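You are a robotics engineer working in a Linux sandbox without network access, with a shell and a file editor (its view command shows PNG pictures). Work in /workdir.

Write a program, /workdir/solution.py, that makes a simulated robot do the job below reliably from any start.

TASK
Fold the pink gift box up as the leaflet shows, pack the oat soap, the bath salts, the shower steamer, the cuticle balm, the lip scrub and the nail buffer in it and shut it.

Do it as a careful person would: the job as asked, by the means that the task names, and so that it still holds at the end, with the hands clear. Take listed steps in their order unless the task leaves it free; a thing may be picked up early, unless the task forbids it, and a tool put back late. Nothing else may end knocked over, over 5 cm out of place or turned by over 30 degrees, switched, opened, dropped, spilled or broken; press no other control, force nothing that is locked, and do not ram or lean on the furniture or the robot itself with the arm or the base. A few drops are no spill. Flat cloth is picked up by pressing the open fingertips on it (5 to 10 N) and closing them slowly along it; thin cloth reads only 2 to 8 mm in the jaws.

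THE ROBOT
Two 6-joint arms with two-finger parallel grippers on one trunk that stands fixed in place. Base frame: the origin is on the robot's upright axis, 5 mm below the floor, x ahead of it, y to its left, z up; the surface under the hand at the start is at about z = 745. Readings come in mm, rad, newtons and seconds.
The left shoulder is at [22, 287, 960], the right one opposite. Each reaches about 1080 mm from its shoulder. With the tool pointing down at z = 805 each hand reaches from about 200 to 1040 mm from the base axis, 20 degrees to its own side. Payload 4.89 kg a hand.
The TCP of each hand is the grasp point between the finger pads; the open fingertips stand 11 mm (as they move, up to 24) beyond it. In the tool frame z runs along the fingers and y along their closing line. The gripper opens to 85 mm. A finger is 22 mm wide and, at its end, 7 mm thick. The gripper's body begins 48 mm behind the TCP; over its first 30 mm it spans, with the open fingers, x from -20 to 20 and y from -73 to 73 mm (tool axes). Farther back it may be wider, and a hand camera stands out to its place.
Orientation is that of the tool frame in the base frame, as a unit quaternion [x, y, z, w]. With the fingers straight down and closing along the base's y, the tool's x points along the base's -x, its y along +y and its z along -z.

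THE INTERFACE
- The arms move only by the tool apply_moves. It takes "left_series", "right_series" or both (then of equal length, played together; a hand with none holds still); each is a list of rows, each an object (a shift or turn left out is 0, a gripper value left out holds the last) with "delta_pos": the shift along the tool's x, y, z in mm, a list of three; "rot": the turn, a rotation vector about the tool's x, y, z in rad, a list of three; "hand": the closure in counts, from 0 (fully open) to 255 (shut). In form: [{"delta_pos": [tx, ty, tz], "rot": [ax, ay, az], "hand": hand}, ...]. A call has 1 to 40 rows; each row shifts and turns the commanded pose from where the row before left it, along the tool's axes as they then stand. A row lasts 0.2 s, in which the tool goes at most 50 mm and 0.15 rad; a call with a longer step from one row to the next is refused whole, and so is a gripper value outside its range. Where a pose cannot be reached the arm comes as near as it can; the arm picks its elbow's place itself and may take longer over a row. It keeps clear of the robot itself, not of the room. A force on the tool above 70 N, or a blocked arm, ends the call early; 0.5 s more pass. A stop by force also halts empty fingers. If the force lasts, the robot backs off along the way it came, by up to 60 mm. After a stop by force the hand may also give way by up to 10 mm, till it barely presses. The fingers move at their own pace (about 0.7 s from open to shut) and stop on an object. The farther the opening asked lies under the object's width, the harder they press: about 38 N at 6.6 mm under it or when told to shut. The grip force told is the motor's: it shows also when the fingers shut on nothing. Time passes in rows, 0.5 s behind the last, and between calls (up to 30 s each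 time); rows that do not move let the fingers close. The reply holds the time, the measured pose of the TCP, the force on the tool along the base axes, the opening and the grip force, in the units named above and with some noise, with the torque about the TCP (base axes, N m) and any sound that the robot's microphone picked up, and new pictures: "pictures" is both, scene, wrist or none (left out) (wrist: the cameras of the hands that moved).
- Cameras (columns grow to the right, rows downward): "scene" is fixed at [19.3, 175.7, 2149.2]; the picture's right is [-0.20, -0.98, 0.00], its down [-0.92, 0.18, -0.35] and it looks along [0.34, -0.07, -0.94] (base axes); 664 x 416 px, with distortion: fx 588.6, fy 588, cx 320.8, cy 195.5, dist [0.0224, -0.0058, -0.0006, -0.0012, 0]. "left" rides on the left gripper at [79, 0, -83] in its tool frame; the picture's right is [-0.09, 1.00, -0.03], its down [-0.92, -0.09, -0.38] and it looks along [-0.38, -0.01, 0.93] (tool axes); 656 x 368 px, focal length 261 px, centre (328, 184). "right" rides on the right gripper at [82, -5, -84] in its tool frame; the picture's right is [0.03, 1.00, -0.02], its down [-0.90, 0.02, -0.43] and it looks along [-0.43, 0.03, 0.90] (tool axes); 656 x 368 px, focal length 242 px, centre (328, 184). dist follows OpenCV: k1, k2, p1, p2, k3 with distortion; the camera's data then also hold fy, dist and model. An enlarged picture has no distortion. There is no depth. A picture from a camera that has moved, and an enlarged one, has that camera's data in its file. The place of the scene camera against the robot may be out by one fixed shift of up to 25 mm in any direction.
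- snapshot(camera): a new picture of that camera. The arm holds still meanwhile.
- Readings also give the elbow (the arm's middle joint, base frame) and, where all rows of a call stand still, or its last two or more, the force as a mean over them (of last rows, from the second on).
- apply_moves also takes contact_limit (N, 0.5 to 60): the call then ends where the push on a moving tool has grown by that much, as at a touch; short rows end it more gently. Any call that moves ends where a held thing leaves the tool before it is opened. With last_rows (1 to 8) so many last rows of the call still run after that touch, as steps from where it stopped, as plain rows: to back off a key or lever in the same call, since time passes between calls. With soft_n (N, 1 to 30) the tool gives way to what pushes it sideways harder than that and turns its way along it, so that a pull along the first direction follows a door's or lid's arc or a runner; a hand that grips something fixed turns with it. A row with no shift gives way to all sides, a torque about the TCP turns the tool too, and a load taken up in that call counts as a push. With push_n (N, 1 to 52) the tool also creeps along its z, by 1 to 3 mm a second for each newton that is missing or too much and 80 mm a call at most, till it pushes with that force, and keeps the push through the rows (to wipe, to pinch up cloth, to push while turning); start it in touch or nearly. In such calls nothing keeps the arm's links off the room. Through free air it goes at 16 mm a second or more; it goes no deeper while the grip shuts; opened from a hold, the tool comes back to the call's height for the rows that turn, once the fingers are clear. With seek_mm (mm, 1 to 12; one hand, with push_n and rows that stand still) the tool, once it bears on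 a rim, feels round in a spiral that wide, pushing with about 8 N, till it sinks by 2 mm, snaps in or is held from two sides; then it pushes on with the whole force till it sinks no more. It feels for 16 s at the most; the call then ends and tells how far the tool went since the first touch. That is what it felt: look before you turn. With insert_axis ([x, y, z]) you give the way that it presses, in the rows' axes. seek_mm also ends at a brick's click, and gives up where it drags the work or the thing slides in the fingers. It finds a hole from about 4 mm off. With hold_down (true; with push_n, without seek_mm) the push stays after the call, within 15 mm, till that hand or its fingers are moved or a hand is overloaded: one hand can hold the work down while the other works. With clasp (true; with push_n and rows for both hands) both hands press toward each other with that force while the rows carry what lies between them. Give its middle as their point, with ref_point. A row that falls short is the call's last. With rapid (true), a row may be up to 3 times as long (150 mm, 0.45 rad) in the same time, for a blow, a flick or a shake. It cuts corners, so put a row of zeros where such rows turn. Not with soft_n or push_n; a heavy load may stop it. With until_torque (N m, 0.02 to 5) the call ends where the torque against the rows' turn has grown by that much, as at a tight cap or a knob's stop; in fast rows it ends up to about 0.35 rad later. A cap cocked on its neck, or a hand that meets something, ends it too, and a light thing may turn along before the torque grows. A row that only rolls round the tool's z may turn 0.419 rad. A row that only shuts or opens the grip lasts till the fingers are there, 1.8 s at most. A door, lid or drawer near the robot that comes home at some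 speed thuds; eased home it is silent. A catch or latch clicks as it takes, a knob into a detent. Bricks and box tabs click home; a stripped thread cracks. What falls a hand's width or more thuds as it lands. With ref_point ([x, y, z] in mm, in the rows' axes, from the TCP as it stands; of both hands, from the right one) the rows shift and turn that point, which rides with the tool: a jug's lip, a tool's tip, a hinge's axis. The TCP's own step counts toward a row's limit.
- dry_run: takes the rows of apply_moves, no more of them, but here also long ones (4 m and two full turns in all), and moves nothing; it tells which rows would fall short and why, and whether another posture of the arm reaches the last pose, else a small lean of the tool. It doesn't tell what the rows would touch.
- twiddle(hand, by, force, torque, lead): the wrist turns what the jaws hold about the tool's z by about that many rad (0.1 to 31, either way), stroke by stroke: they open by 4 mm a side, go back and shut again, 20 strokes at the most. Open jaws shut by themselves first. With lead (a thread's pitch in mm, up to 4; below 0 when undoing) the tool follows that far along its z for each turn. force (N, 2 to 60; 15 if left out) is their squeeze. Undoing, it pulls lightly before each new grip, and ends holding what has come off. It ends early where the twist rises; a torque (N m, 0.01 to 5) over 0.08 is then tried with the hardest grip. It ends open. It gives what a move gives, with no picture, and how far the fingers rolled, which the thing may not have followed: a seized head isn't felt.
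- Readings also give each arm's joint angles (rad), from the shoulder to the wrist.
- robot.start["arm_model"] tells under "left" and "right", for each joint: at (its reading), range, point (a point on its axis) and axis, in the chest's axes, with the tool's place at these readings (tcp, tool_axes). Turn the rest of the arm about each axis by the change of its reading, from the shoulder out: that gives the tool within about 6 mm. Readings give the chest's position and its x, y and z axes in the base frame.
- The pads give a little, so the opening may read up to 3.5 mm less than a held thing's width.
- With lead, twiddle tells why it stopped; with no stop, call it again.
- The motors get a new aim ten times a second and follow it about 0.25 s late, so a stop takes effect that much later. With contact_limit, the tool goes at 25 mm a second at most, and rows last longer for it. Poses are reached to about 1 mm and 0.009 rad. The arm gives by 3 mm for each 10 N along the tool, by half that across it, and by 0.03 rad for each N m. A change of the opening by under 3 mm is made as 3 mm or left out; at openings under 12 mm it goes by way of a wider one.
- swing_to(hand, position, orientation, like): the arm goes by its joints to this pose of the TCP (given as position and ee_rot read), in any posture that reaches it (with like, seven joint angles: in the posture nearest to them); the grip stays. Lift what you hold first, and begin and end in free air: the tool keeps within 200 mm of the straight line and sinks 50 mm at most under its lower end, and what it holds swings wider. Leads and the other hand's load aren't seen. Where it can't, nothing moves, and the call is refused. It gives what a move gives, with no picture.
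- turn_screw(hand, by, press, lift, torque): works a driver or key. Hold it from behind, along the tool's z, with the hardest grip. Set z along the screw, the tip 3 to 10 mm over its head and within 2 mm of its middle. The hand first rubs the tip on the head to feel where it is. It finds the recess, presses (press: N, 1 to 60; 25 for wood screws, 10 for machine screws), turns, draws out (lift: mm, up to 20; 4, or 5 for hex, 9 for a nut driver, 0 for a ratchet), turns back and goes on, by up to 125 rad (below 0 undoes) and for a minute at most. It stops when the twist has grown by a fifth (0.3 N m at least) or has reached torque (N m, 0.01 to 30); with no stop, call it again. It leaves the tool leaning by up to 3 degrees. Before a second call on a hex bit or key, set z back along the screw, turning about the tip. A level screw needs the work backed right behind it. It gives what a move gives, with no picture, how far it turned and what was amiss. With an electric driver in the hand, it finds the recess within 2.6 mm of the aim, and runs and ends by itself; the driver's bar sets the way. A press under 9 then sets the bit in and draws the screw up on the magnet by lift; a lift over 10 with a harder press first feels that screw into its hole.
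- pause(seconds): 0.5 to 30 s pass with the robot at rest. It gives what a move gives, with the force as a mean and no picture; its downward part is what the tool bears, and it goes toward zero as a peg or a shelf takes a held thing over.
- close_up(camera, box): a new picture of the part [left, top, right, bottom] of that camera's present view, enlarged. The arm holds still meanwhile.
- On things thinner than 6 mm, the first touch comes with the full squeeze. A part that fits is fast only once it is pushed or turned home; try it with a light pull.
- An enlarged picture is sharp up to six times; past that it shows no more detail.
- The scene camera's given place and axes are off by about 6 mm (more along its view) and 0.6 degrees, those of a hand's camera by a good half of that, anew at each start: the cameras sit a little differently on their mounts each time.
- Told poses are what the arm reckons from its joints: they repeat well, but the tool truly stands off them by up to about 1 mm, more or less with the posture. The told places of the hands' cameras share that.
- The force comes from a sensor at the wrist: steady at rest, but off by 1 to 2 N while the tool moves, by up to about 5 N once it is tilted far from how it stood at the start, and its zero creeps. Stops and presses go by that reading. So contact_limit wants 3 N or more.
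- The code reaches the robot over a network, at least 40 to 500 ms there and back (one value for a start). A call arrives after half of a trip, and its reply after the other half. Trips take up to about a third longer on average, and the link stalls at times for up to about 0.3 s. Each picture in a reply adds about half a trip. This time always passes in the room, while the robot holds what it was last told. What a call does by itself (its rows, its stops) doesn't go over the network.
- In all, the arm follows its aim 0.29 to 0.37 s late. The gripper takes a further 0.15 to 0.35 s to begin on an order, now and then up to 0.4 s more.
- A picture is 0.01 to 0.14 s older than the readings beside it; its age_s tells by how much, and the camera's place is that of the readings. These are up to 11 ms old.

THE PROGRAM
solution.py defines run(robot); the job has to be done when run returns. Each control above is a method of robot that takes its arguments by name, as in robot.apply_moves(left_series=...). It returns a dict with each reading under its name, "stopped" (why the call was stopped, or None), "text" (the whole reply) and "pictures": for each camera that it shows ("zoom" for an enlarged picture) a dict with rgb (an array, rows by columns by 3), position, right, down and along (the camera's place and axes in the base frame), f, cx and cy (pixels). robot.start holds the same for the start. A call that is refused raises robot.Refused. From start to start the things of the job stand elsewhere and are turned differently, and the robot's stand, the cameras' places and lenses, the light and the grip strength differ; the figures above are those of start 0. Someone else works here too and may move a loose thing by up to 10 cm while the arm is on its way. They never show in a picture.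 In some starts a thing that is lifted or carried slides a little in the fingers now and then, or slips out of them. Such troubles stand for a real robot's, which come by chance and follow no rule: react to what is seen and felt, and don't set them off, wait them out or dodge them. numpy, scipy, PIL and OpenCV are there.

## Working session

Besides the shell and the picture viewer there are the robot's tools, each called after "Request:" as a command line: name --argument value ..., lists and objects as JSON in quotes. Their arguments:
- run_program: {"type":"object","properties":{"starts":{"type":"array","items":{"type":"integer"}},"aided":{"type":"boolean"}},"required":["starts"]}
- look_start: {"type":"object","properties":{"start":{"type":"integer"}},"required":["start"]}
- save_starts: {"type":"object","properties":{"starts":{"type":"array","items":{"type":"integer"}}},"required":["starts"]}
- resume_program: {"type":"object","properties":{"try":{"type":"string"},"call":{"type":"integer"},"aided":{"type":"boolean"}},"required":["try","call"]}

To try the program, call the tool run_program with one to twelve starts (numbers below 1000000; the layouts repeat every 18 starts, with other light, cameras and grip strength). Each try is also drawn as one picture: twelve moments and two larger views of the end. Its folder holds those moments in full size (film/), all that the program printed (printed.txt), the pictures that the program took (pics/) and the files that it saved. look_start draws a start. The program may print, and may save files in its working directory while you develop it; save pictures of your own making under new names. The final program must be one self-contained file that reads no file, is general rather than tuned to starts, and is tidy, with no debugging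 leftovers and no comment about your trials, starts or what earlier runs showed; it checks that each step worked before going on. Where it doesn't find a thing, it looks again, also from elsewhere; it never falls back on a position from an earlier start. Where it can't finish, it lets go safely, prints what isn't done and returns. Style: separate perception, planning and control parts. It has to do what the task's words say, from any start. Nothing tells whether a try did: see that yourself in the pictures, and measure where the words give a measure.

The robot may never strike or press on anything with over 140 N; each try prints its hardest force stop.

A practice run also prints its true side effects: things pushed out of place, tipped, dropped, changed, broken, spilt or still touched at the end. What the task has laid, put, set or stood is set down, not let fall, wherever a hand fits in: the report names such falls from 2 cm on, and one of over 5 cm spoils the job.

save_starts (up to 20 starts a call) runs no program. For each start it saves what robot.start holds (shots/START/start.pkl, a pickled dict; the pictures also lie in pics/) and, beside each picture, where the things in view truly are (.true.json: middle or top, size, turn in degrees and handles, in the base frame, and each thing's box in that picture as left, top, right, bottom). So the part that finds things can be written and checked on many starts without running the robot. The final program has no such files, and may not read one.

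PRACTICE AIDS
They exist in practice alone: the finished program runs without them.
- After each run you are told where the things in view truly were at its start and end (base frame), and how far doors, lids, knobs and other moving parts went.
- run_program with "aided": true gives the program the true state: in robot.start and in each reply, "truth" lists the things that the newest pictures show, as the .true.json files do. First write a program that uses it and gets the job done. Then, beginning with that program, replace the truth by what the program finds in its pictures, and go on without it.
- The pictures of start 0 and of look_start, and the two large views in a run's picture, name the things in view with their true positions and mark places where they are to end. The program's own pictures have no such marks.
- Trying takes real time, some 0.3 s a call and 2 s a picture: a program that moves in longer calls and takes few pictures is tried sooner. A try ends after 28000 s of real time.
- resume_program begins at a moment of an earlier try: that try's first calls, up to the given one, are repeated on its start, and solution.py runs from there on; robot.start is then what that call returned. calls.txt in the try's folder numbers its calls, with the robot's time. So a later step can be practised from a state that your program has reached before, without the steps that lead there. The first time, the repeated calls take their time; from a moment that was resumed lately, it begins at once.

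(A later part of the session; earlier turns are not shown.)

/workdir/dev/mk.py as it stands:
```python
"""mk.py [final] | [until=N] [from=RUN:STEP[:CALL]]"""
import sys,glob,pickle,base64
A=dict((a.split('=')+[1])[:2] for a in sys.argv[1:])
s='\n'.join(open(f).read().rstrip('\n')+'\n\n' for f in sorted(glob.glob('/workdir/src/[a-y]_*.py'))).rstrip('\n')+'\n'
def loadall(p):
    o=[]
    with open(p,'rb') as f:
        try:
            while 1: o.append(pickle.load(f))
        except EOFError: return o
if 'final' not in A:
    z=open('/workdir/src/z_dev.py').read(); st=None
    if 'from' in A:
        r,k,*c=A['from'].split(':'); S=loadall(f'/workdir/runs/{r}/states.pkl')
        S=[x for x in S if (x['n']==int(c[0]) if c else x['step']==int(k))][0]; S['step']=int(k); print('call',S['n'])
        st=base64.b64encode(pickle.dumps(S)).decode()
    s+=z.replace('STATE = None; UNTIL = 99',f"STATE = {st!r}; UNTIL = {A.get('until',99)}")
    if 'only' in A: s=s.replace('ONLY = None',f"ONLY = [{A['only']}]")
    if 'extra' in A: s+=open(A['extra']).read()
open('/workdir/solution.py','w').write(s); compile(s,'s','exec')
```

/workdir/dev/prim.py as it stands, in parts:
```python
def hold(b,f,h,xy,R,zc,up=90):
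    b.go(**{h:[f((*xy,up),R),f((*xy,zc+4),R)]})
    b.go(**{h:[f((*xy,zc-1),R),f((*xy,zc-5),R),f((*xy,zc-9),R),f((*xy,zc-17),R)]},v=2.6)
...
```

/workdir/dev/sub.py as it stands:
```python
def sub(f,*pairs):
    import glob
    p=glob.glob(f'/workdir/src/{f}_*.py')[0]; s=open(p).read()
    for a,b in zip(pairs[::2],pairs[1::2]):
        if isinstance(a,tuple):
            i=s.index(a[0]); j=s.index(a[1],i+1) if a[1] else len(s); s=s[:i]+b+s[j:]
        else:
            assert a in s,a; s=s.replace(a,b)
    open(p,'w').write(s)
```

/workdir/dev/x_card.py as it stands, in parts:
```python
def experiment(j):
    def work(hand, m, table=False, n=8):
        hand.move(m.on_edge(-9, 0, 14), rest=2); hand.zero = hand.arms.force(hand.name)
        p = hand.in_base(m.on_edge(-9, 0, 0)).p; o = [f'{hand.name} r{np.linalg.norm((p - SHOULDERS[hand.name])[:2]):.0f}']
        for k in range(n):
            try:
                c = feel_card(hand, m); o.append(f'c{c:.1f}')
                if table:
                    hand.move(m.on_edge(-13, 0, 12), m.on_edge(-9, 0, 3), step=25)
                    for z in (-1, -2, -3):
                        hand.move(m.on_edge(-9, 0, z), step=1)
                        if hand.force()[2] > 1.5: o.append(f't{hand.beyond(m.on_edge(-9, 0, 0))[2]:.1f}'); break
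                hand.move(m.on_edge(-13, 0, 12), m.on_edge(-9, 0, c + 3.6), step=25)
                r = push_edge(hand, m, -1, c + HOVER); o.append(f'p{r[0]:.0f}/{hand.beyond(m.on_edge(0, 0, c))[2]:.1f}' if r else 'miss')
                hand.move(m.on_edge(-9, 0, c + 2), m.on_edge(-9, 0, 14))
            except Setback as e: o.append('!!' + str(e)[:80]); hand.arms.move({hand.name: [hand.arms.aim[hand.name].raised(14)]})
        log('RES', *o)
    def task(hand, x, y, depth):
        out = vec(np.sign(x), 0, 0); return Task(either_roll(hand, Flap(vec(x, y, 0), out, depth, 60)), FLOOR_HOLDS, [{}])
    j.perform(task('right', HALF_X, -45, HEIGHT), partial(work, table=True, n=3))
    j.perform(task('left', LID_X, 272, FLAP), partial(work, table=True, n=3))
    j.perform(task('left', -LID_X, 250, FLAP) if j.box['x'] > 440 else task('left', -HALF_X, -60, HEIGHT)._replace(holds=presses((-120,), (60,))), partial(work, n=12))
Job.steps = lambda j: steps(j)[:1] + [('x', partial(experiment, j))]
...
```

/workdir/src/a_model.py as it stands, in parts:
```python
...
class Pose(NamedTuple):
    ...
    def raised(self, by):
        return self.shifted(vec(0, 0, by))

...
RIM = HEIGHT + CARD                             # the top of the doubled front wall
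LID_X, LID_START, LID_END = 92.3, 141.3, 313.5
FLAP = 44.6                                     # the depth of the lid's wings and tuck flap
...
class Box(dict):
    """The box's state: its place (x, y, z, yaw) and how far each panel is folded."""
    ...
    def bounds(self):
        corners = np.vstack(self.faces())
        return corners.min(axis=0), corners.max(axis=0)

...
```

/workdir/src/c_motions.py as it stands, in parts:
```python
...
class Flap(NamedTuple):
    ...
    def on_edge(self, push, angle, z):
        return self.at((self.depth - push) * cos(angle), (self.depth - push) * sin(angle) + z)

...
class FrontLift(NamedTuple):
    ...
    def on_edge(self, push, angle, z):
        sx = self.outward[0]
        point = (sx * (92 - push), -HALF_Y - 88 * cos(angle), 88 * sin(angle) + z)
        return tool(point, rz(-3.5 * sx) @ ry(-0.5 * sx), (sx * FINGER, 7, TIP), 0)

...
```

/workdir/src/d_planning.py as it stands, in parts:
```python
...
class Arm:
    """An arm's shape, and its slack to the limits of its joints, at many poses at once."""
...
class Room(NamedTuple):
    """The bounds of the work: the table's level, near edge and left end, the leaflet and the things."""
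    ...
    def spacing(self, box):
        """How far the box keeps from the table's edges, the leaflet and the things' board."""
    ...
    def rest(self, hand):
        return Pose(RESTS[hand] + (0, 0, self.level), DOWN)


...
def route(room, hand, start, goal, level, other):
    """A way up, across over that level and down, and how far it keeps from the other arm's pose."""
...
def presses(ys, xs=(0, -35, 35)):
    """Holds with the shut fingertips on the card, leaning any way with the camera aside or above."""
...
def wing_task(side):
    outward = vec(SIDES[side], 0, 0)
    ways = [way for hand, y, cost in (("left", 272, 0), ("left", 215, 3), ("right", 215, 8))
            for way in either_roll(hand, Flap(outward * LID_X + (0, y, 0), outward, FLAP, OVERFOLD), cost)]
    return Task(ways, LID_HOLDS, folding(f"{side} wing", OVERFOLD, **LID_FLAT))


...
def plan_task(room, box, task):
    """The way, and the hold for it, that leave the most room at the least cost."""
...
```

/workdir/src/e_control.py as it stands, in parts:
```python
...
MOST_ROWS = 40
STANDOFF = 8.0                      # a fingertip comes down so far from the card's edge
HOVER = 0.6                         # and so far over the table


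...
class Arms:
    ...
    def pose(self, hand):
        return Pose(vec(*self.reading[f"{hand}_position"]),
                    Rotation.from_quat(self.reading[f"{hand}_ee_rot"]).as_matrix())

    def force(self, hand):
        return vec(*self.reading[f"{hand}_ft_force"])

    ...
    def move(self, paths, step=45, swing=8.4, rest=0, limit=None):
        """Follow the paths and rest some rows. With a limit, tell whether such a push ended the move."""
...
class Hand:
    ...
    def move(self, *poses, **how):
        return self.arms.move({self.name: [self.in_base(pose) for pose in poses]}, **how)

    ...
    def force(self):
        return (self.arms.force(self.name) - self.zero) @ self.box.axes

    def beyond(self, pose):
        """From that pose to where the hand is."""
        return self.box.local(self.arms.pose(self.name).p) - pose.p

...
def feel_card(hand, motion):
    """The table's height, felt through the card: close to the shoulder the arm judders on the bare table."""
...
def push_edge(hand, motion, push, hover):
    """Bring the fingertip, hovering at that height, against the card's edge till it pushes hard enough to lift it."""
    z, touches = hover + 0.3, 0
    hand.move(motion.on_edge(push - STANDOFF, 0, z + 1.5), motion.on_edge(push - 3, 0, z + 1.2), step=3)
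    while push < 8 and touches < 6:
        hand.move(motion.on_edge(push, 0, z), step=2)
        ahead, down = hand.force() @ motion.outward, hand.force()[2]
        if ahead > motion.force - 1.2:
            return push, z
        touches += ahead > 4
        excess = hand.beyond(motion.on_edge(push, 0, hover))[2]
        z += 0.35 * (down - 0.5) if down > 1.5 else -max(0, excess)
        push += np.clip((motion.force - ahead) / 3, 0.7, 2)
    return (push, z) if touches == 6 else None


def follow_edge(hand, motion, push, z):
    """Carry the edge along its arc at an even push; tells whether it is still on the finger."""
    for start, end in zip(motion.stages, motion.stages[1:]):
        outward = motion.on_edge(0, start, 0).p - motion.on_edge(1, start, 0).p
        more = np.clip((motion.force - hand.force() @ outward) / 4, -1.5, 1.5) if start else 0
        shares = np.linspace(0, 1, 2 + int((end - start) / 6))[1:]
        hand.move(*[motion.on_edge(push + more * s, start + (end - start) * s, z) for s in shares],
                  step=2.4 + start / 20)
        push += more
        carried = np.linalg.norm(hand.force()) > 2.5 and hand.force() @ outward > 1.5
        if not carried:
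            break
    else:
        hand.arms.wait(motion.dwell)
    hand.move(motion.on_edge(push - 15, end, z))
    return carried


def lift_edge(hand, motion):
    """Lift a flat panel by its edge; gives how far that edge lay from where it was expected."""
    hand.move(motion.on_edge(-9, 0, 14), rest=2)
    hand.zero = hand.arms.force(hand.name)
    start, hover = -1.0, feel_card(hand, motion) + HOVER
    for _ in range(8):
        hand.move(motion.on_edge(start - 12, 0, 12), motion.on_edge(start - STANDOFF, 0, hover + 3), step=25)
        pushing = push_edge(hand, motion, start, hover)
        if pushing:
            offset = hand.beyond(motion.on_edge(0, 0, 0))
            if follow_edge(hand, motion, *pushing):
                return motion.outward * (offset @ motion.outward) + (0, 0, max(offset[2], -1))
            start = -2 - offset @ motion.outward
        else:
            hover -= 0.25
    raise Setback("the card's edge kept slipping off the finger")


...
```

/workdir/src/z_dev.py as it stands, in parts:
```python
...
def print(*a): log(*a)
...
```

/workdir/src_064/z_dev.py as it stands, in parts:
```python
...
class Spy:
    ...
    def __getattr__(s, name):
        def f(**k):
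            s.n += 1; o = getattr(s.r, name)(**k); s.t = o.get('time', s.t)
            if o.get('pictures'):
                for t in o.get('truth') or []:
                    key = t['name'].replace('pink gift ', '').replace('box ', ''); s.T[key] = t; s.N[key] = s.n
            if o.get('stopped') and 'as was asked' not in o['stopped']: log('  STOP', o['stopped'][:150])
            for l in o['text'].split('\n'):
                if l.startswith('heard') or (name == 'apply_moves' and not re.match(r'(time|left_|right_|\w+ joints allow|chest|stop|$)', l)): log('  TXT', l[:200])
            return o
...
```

```bash
cd /workdir && sed -i 's/(time|left_|right_|/(time|head pan|left_|right_|/' src/z_dev.py; awk '($1>=84&&$1<=104)||($1>=134&&$1<=146)' runs/069_start8/trace.txt | sed 's/ O .*//' | tr -s ' ' | head -40
```

```text
84 l [151.9 272. 1.8] off [-0.3 -0.4 -0. ] F [ 0.5 -0.4 0.1]
85 l [148.9 272. 0.6] off [ 0.5 -0.5 -0. ] F [ 3. -0.3 0.7]
86 l [146.9 272. 0.3] off [ 1.4 -0.5 0.1] F [ 6.4 -0.5 0.4]
87 l [145.9 272. 0.2] off [ 2. -0.6 0.1] F [6.7 0.7 0.3]
88 l [144.9 272. 0.2] off [1.6 0. 0.2] F [ 6.4 1. -0.1]
89 l [143.9 272. 0.1] off [ 2.3 -0.1 0.3] F [6.2 1. 0. ]
90 l [142.8 272. 0. ] off [ 2.5 -0.3 0.5] F [6.5 0.1 0.1]
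91 l [141.8 272. -0.2] off [ 2.5 -0. 0.2] F [ 7.1 -0.1 0.9]
92 l [156.9 272. 14.1] off [-0.4 -1.1 -0.6] F [-0.1 0.1 0.1]
93 l [111.9 272. 4.6] off [-0.5 -0.2 -0.6] F [ 0.8 -0.7 0.6]
94 l [111.9 272. 0.6] off [ 0.1 -0.5 0.6] F [ 0.4 -0.2 3.5]
95 l [111.9 272. -0.4] off [ 0.1 -0.5 1.6] F [ 0.1 -0.2 6.1]
96 l [111.9 272. 13.6] off [-0.7 -0.7 -0.5] F [0.4 0.1 0. ]
97 l [156.9 272. 3.1] off [-0.5 -0.3 -0.8] F [0.2 0.2 0.5]
98 l [156.9 272. -0.9] off [-0.3 -0.9 0.4] F [ 1. -0.3 2.5]
99 l [156.9 272. 3.3] off [-0.4 -0.4 -0.8] F [0.6 0.2 0.9]
100 l [151.9 272. 1.8] off [-0.3 -0.4 -0.2] F [-0.1 0.1 -0.1]
101 l [148.9 272. 0.6] off [-0.3 -0.6 -0.7] F [0.3 0.2 0.6]
102 l [146.9 272. 0.6] off [ 0. -0.3 -0.6] F [-0.2 -0.4 0.5]
103 l [144.9 272. 0.6] off [-0.3 -0.5 -0.6] F [0.8 0.2 0.4]
104 l [142.9 272. 0.6] off [ 1.5 -0.4 -0.6] F [3.7 0.7 1. ]
134 l [-111.9 250. 13.6] off [-0.5 -0.6 0.4] F [-0.2 0.4 -0.8]
135 l [-156.9 250. 3.6] off [-1.2 -1.1 0.6] F [ 0.4 0.3 -0.1]
136 l [-151.9 250. 2.1] off [-1.2 -0.9 0.8] F [-0. 0.2 -0.7]
137 l [-148.9 250. 0.9] off [-0.8 -0.7 1. ] F [-0.2 0.5 -0.1]
138 l [-146.9 250. -0.4] off [-1.8 -0.6 2. ] F [-3.6 -0.2 4.5]
139 l [-144.9 250. 1. ] off [-0.8 -0.9 1.1] F [ 0.3 0.1 -0.8]
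140 l [-142.9 250. -0.5] off [-1.7 -0.8 2. ] F [-3.1 -0. 3.3]
141 l [-140.9 250. 0.5] off [-1.1 -1.3 0.9] F [-1.4 0.6 1.1]
142 l [-156.9 250. 14.1] off [-0.4 -1.3 0.4] F [ 0.8 1.2 -1.4]
143 l [-111.9 250. 4.6] off [-0.7 -0.7 0.5] F [ 0. 0.8 -0.4]
144 l [-111.9 250. 0.6] off [-1.1 -1.4 0.8] F [ 0.7 -0.1 -0.4]
145 l [-111.9 250. -0.4] off [-0.4 -0.4 1.9] F [1. 1.1 3.6]
146 l [-111.9 250. 13.6] off [-1. -0.7 0.7] F [ 0.8 -0. -1.4]
```

```bash
cd /workdir && cat > /tmp/e.py <<'E'
exec(open('dev/sub.py').read())
sub('e',('    z, touches = hover + 0.3, 0','def follow_edge'),'''    z, touches, down = hover + 1.4, 0, 0
    hand.move(motion.on_edge(push - STANDOFF, 0, z), motion.on_edge(push - 2, 0, z), step=2)
    while push < 10 and touches < 6:
        excess = hand.beyond(motion.on_edge(push, 0, hover))[2]
        z += 0.35 * (down - 0.5) if down > 1.5 else -0.7 * excess
        hand.move(motion.on_edge(push, 0, z), step=2.4)
        ahead, down = hand.force() @ motion.outward, hand.force()[2]
        if ahead > motion.force - 1.2:
            return push, z
        touches += ahead > 4
        push += np.clip((motion.force - ahead) / 3, 0.7, 2)
    return (push, z) if touches == 6 else None


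''',
"start, hover = -1.0, feel_card(hand, motion) + HOVER","start, hover = -5.0, feel_card(hand, motion) + HOVER",
"motion.on_edge(start - 12, 0, 12)","motion.on_edge(start - STANDOFF - 2, 0, 12)",
"            hover -= 0.25\n","            start, hover = max(start - 4, -12), hover - 0.15\n",
"STANDOFF = 8.0                      # a fingertip comes down so far from the card's edge\nHOVER = 0.6                         # and so far over the table\n",
"STANDOFF = 6.0                      # a fingertip comes down so far from where it starts to feel for an edge\nHOVER = 0.25                        # and keeps so far over the table's height as felt through the card\n")
E
python3 /tmp/e.py; python3 - <<'E'
s=open('/workdir/dev/x_card.py').read()
s='\n'.join(l for l in s.split('\n') if 'table=True' not in l)
s=s.replace("task('left', -LID_X, 250, FLAP) if","task('left', -LID_X, 250, FLAP)._replace(holds=presses((230,),(20,50))) if").replace("presses((-120,), (60,))","presses((-60,-80), (30,60))").replace("n=12","n=16").replace("push_edge(hand, m, -1,","push_edge(hand, m, -5,").replace("m.on_edge(-9, 0, c + 3.6)","m.on_edge(-11, 0, c + 3.3)")
s+="LID_FLAT = {}\n"
open('/workdir/dev/x_card.py','w').write(s)
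E
python3 dev/mk.py extra=dev/x_card.py
cat > /tmp/t.py <<'E'
exec(open('/workdir/dev/ld.py').read())
st=[s for s in loadall('runs/068_start31/states.pkl') if s['n']==324][0]; box=Box(st['box']); room=Room(*st['room'])
p=plan_task(room,box,wing_task('near'))
for up in (0,60,RIM+15+3*box['back wall']):
    q=box.pose(p.hold.pose.raised(up)); print(round(up),q.p.round(),Arm('right',q.p,q.R).slack.round())
print('level',box.bounds()[1][2]+25-box['z'], room.spacing(box))
path,c=route(room,'right',room.rest('right'),q,box.bounds()[1][2]+25,room.rest('left')); print([(x.p.round().tolist(),int(Arm('right',x.p,x.R).slack)) for x in path])
E
python3 /tmp/t.py; sed -n '325,331p' runs/068_start31/calls.txt | cut -c1-200
```

```text
0 [762. 301. 763.] -11.0
60 [762. 301. 823.] -12.0
127 [762. 301. 890.] -18.0
level 135.53994265580445 [ 85.7 133.5   3.5   6.5]
[([430.0, -300.0, 1096.0], 311), ([762.0, 301.0, 897.0], -18), ([762.0, 301.0, 890.0], -17)]
325 742.5 s apply_moves
326 743.6 s pause
327 744.8 s apply_moves
328 745.9 s pause
329 747.1 s apply_moves
330 748.2 s pause
331 750.0 s apply_moves
```

Request:
run_program --starts '[8,11]' --aided true

```text
start 8: the program ran to its end; ended at 311 s after 224 calls; force stops 0; side effects: none; picture: runs/070_start8/film.png
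truly, at the start (base frame, mm): pink gift box middle [467.0, 229.0, 738.0], turned -4.0 degrees; oat soap middle [439.0, -43.0, 754.0], turned -131.0 degrees; pink gift box inside top [468.0, 230.0, 739.0], turned -4.0 degrees; bath salts middle [516.0, -63.0, 755.0], turned -105.0 degrees; shower steamer middle [474.0, -147.0, 755.0], turned -10.0 degrees; cuticle balm middle [387.0, -109.0, 753.0], turned -128.0 degrees; lip scrub middle [426.0, -222.0, 754.0], turned -68.0 degrees; nail buffer middle [346.0, -217.0, 755.0], turned -158.0 degrees; pink gift box right side middle [589.0, 220.0, 738.0], turned to 0.0 degrees (shut 90.0, open 0.0); pink gift box right front ear middle [580.0, 104.0, 738.0], turned to -0.0 degrees (shut 90.0, open 0.0); pink gift box front wall middle [459.0, 114.0, 738.0], turned to -0.0 degrees (shut 90.0, open 0.0); coral towel middle [646.0, -333.0, 758.0], its own corners [[616.0, -217.0, 743.0], [568.0, -321.0, 743.0], [538.0, -438.0, 744.0], [646.0, -239.0, 779.0]], 29% lying open; pink gift box wall top middle [456.0, 85.0, 738.0], turned to -0.0 degrees (shut 90.0, open 0.0); pink gift box inner wall middle [454.0, 58.0, 738.0], turned to -0.0 degrees (shut 90.0, open 0.0); gift box leaflet middle [786.0, 237.0, 869.0], turned -102.0 degrees; pink gift box right back ear middle [598.0, 335.0, 738.0], turned to 0.0 degrees (shut 90.0, open 0.0)
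truly, at the end (base frame, mm): pink gift box middle [468.0, 230.0, 738.0], turned -4.0 degrees; oat soap middle [439.0, -43.0, 754.0], turned -131.0 degrees; pink gift box inside top [468.0, 231.0, 739.0], turned -4.0 degrees; bath salts middle [516.0, -63.0, 755.0], turned -105.0 degrees; shower steamer middle [474.0, -147.0, 755.0], turned -10.0 degrees; cuticle balm middle [387.0, -109.0, 753.0], turned -128.0 degrees; lip scrub middle [426.0, -222.0, 754.0], turned -68.0 degrees; nail buffer middle [346.0, -217.0, 755.0], turned -158.0 degrees; gift board middle [423.0, -141.0, 740.0], turned 152.0 degrees; coral towel middle [646.0, -333.0, 758.0], its own corners [[616.0, -217.0, 743.0], [568.0, -321.0, 743.0], [538.0, -438.0, 744.0], [646.0, -239.0, 779.0]], 29% lying open; pink gift box lid middle [485.0, 457.0, 738.0], turned to 0.0 degrees (shut 90.0, open 0.0); pink gift box lid flap middle [493.0, 565.0, 738.0], turned to 0.1 degrees (shut 90.0, open 0.0); pink gift box right lid wing middle [598.0, 452.0, 738.0], turned to 0.1 degrees (shut 90.0, open 0.0); pink gift box left lid wing middle [372.0, 469.0, 738.0], turned to 0.2 degrees (shut 90.0, open 0.0); pink gift box back wall middle [477.0, 345.0, 738.0], turned to -0.0 degrees (shut 90.0, open 0.0)
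truly, parts that move: pink gift box right side turns from 90 (shut) to 0 (open) degrees: 0 at the start, 0 to 0 on the way, 0 at the end; pink gift box right front ear turns from 90 (shut) to 0 (open) degrees: -0 at the start, -0 to -0 on the way, -0 at the end; pink gift box front wall turns from 90 (shut) to 0 (open) degrees: -0 at the start, -0 to -0 on the way, -0 at the end; pink gift box wall top turns from 90 (shut) to 0 (open) degrees: -0 at the start, -0 to -0 on the way, 0 at the end; pink gift box inner wall turns from 90 (shut) to 0 (open) degrees: -0 at the start, -0 to -0 on the way, 0 at the end; pink gift box right back ear turns from 90 (shut) to 0 (open) degrees: 0 at the start, 0 to 0 on the way, -0 at the end; pink gift box lid turns from 90 (shut) to 0 (open) degrees: 0 at the start, 0 to 0 on the way, 0 at the end; pink gift box lid flap turns from 90 (shut) to 0 (open) degrees: 0 at the start, 0 to 0.1 on the way, 0.1 at the end
[]

start 11: the program ran to its end; ended at 306 s after 216 calls; force stops 0; side effects: none; picture: runs/070_start11/film.png
truly, at the start (base frame, mm): pink gift box middle [420.0, 267.0, 734.0], turned -2.0 degrees; oat soap middle [278.0, 14.0, 749.0], turned 98.0 degrees; pink gift box inside top [420.0, 268.0, 735.0], turned -2.0 degrees; bath salts middle [292.0, -81.0, 751.0], turned -6.0 degrees; shower steamer middle [374.0, 17.0, 751.0], turned -8.0 degrees; cuticle balm middle [346.0, -77.0, 748.0], turned -128.0 degrees; lip scrub middle [448.0, -21.0, 749.0], turned -39.0 degrees; nail buffer middle [460.0, -74.0, 750.0], turned 115.0 degrees; gift box leaflet middle [712.0, 248.0, 866.0], turned -90.0 degrees; coral towel middle [589.0, -270.0, 755.0], its own corners [[549.0, -157.0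, 739.0], [510.0, -264.0, 740.0], [489.0, -383.0, 741.0], [581.0, -176.0, 776.0]], 29% lying open; gift board middle [370.0, -43.0, 736.0], turned -90.0 degrees; pink gift box inner wall middle [415.0, 95.0, 734.0], turned to -0.0 degrees (shut 90.0, open 0.0); pink gift box right front ear middle [538.0, 147.0, 734.0], turned to -0.0 degrees (shut 90.0, open 0.0); pink gift box right back ear middle [546.0, 378.0, 734.0], turned to 0.0 degrees (shut 90.0, open 0.0); pink gift box wall top middle [416.0, 123.0, 734.0], turned to -0.0 degrees (shut 90.0, open 0.0); pink gift box right side middle [542.0, 263.0, 734.0], turned to 0.0 degrees (shut 90.0, open 0.0)
truly, at the end (base frame, mm): pink gift box middle [419.0, 267.0, 734.0], turned -2.0 degrees; oat soap middle [278.0, 14.0, 749.0], turned 98.0 degrees; pink gift box inside top [419.0, 268.0, 735.0], turned -2.0 degrees; bath salts middle [292.0, -81.0, 751.0], turned -6.0 degrees; shower steamer middle [374.0, 17.0, 751.0], turned -8.0 degrees; cuticle balm middle [346.0, -77.0, 748.0], turned -128.0 degrees; lip scrub middle [448.0, -21.0, 749.0], turned -39.0 degrees; nail buffer middle [460.0, -74.0, 750.0], turned 115.0 degrees; coral towel middle [589.0, -270.0, 755.0], its own corners [[549.0, -157.0, 739.0], [510.0, -264.0, 740.0], [489.0, -383.0, 741.0], [581.0, -176.0, 776.0]], 29% lying open; pink gift box right lid wing middle [540.0, 494.0, 734.0], turned to 0.0 degrees (shut 90.0, open 0.0); pink gift box lid middle [427.0, 494.0, 734.0], turned to 0.0 degrees (shut 90.0, open 0.0); pink gift box right back ear middle [545.0, 378.0, 734.0], turned to 0.0 degrees (shut 90.0, open 0.0); gift board middle [370.0, -43.0, 736.0], turned -90.0 degrees; pink gift box back wall middle [423.0, 383.0,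 734.0], turned to -0.0 degrees (shut 90.0, open 0.0); pink gift box lid flap middle [431.0, 602.0, 734.0], turned to 0.0 degrees (shut 90.0, open 0.0)
truly, parts that move: pink gift box inner wall turns from 90 (shut) to 0 (open) degrees: -0 at the start, -0 to -0 on the way, -0 at the end; pink gift box right front ear turns from 90 (shut) to 0 (open) degrees: -0 at the start, -0 to -0 on the way, 0 at the end; pink gift box right back ear turns from 90 (shut) to 0 (open) degrees: 0 at the start, 0 to 0 on the way, 0 at the end; pink gift box wall top turns from 90 (shut) to 0 (open) degrees: -0 at the start, -0 to -0 on the way, -0 at the end; pink gift box right side turns from 90 (shut) to 0 (open) degrees: 0 at the start, 0 to 0 on the way, 0 at the end; pink gift box right lid wing turns from 90 (shut) to 0 (open) degrees: 0 at the start, 0 to 0 on the way, 0 at the end; pink gift box lid turns from 90 (shut) to 0 (open) degrees: 0 at the start, 0 to 0 on the way, 0 at the end; pink gift box back wall turns from 90 (shut) to 0 (open) degrees: -0 at the start, -0 to -0 on the way, -0 at the end
[]
```

```bash
cd /workdir && grep -hE "RES|STOP|not done|Error" runs/070_start*/log.txt | cut -c1-400 | head -12
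```

```text
212@294 RES left r283 c-0.3 p3/0.1 c-0.4 p4/0.2 c-0.4 p3/0.1 c-0.4 p4/-0.1 c-0.1 p3/-0.1 c-0.3 p3/0.2 c-0.3 p3/0.4 c-0.6 p3/0.1 c0.0 p2/-0.4 c-0.2 p3/-0.1 c-0.4 p3/-0.1 c-0.4 p4/0.2 c-0.3 p3/-0.3 c-0.6 p3/0.0 c-0.4 p3/-0.1 c-0.5 p3/0.0
220@298 RES left r279 c-0.1 p4/0.2 c0.0 p3/-0.2 c-0.3 p3/0.3 c0.2 p3/0.2 c0.0 p4/0.5 c-0.2 p4/0.3 c-0.2 p4/0.3 c-0.3 p4/0.1 c-0.2 p4/0.1 c-0.1 p4/0.5 c0.0 p5/0.8 c-0.2 p5/0.1 c-0.2 p5/0.3 c-0.2 p5/0.2 c-0.2 p6/1.0 c-0.1 p5/0.2
```

```bash
cd /workdir && wc -l src/*.py
```

```text
  268 src/a_model.py
  310 src/b_perception.py
  186 src/c_motions.py
  389 src/d_planning.py
  320 src/e_control.py
  358 src/f_job.py
   87 src/z_dev.py
 1918 total
```

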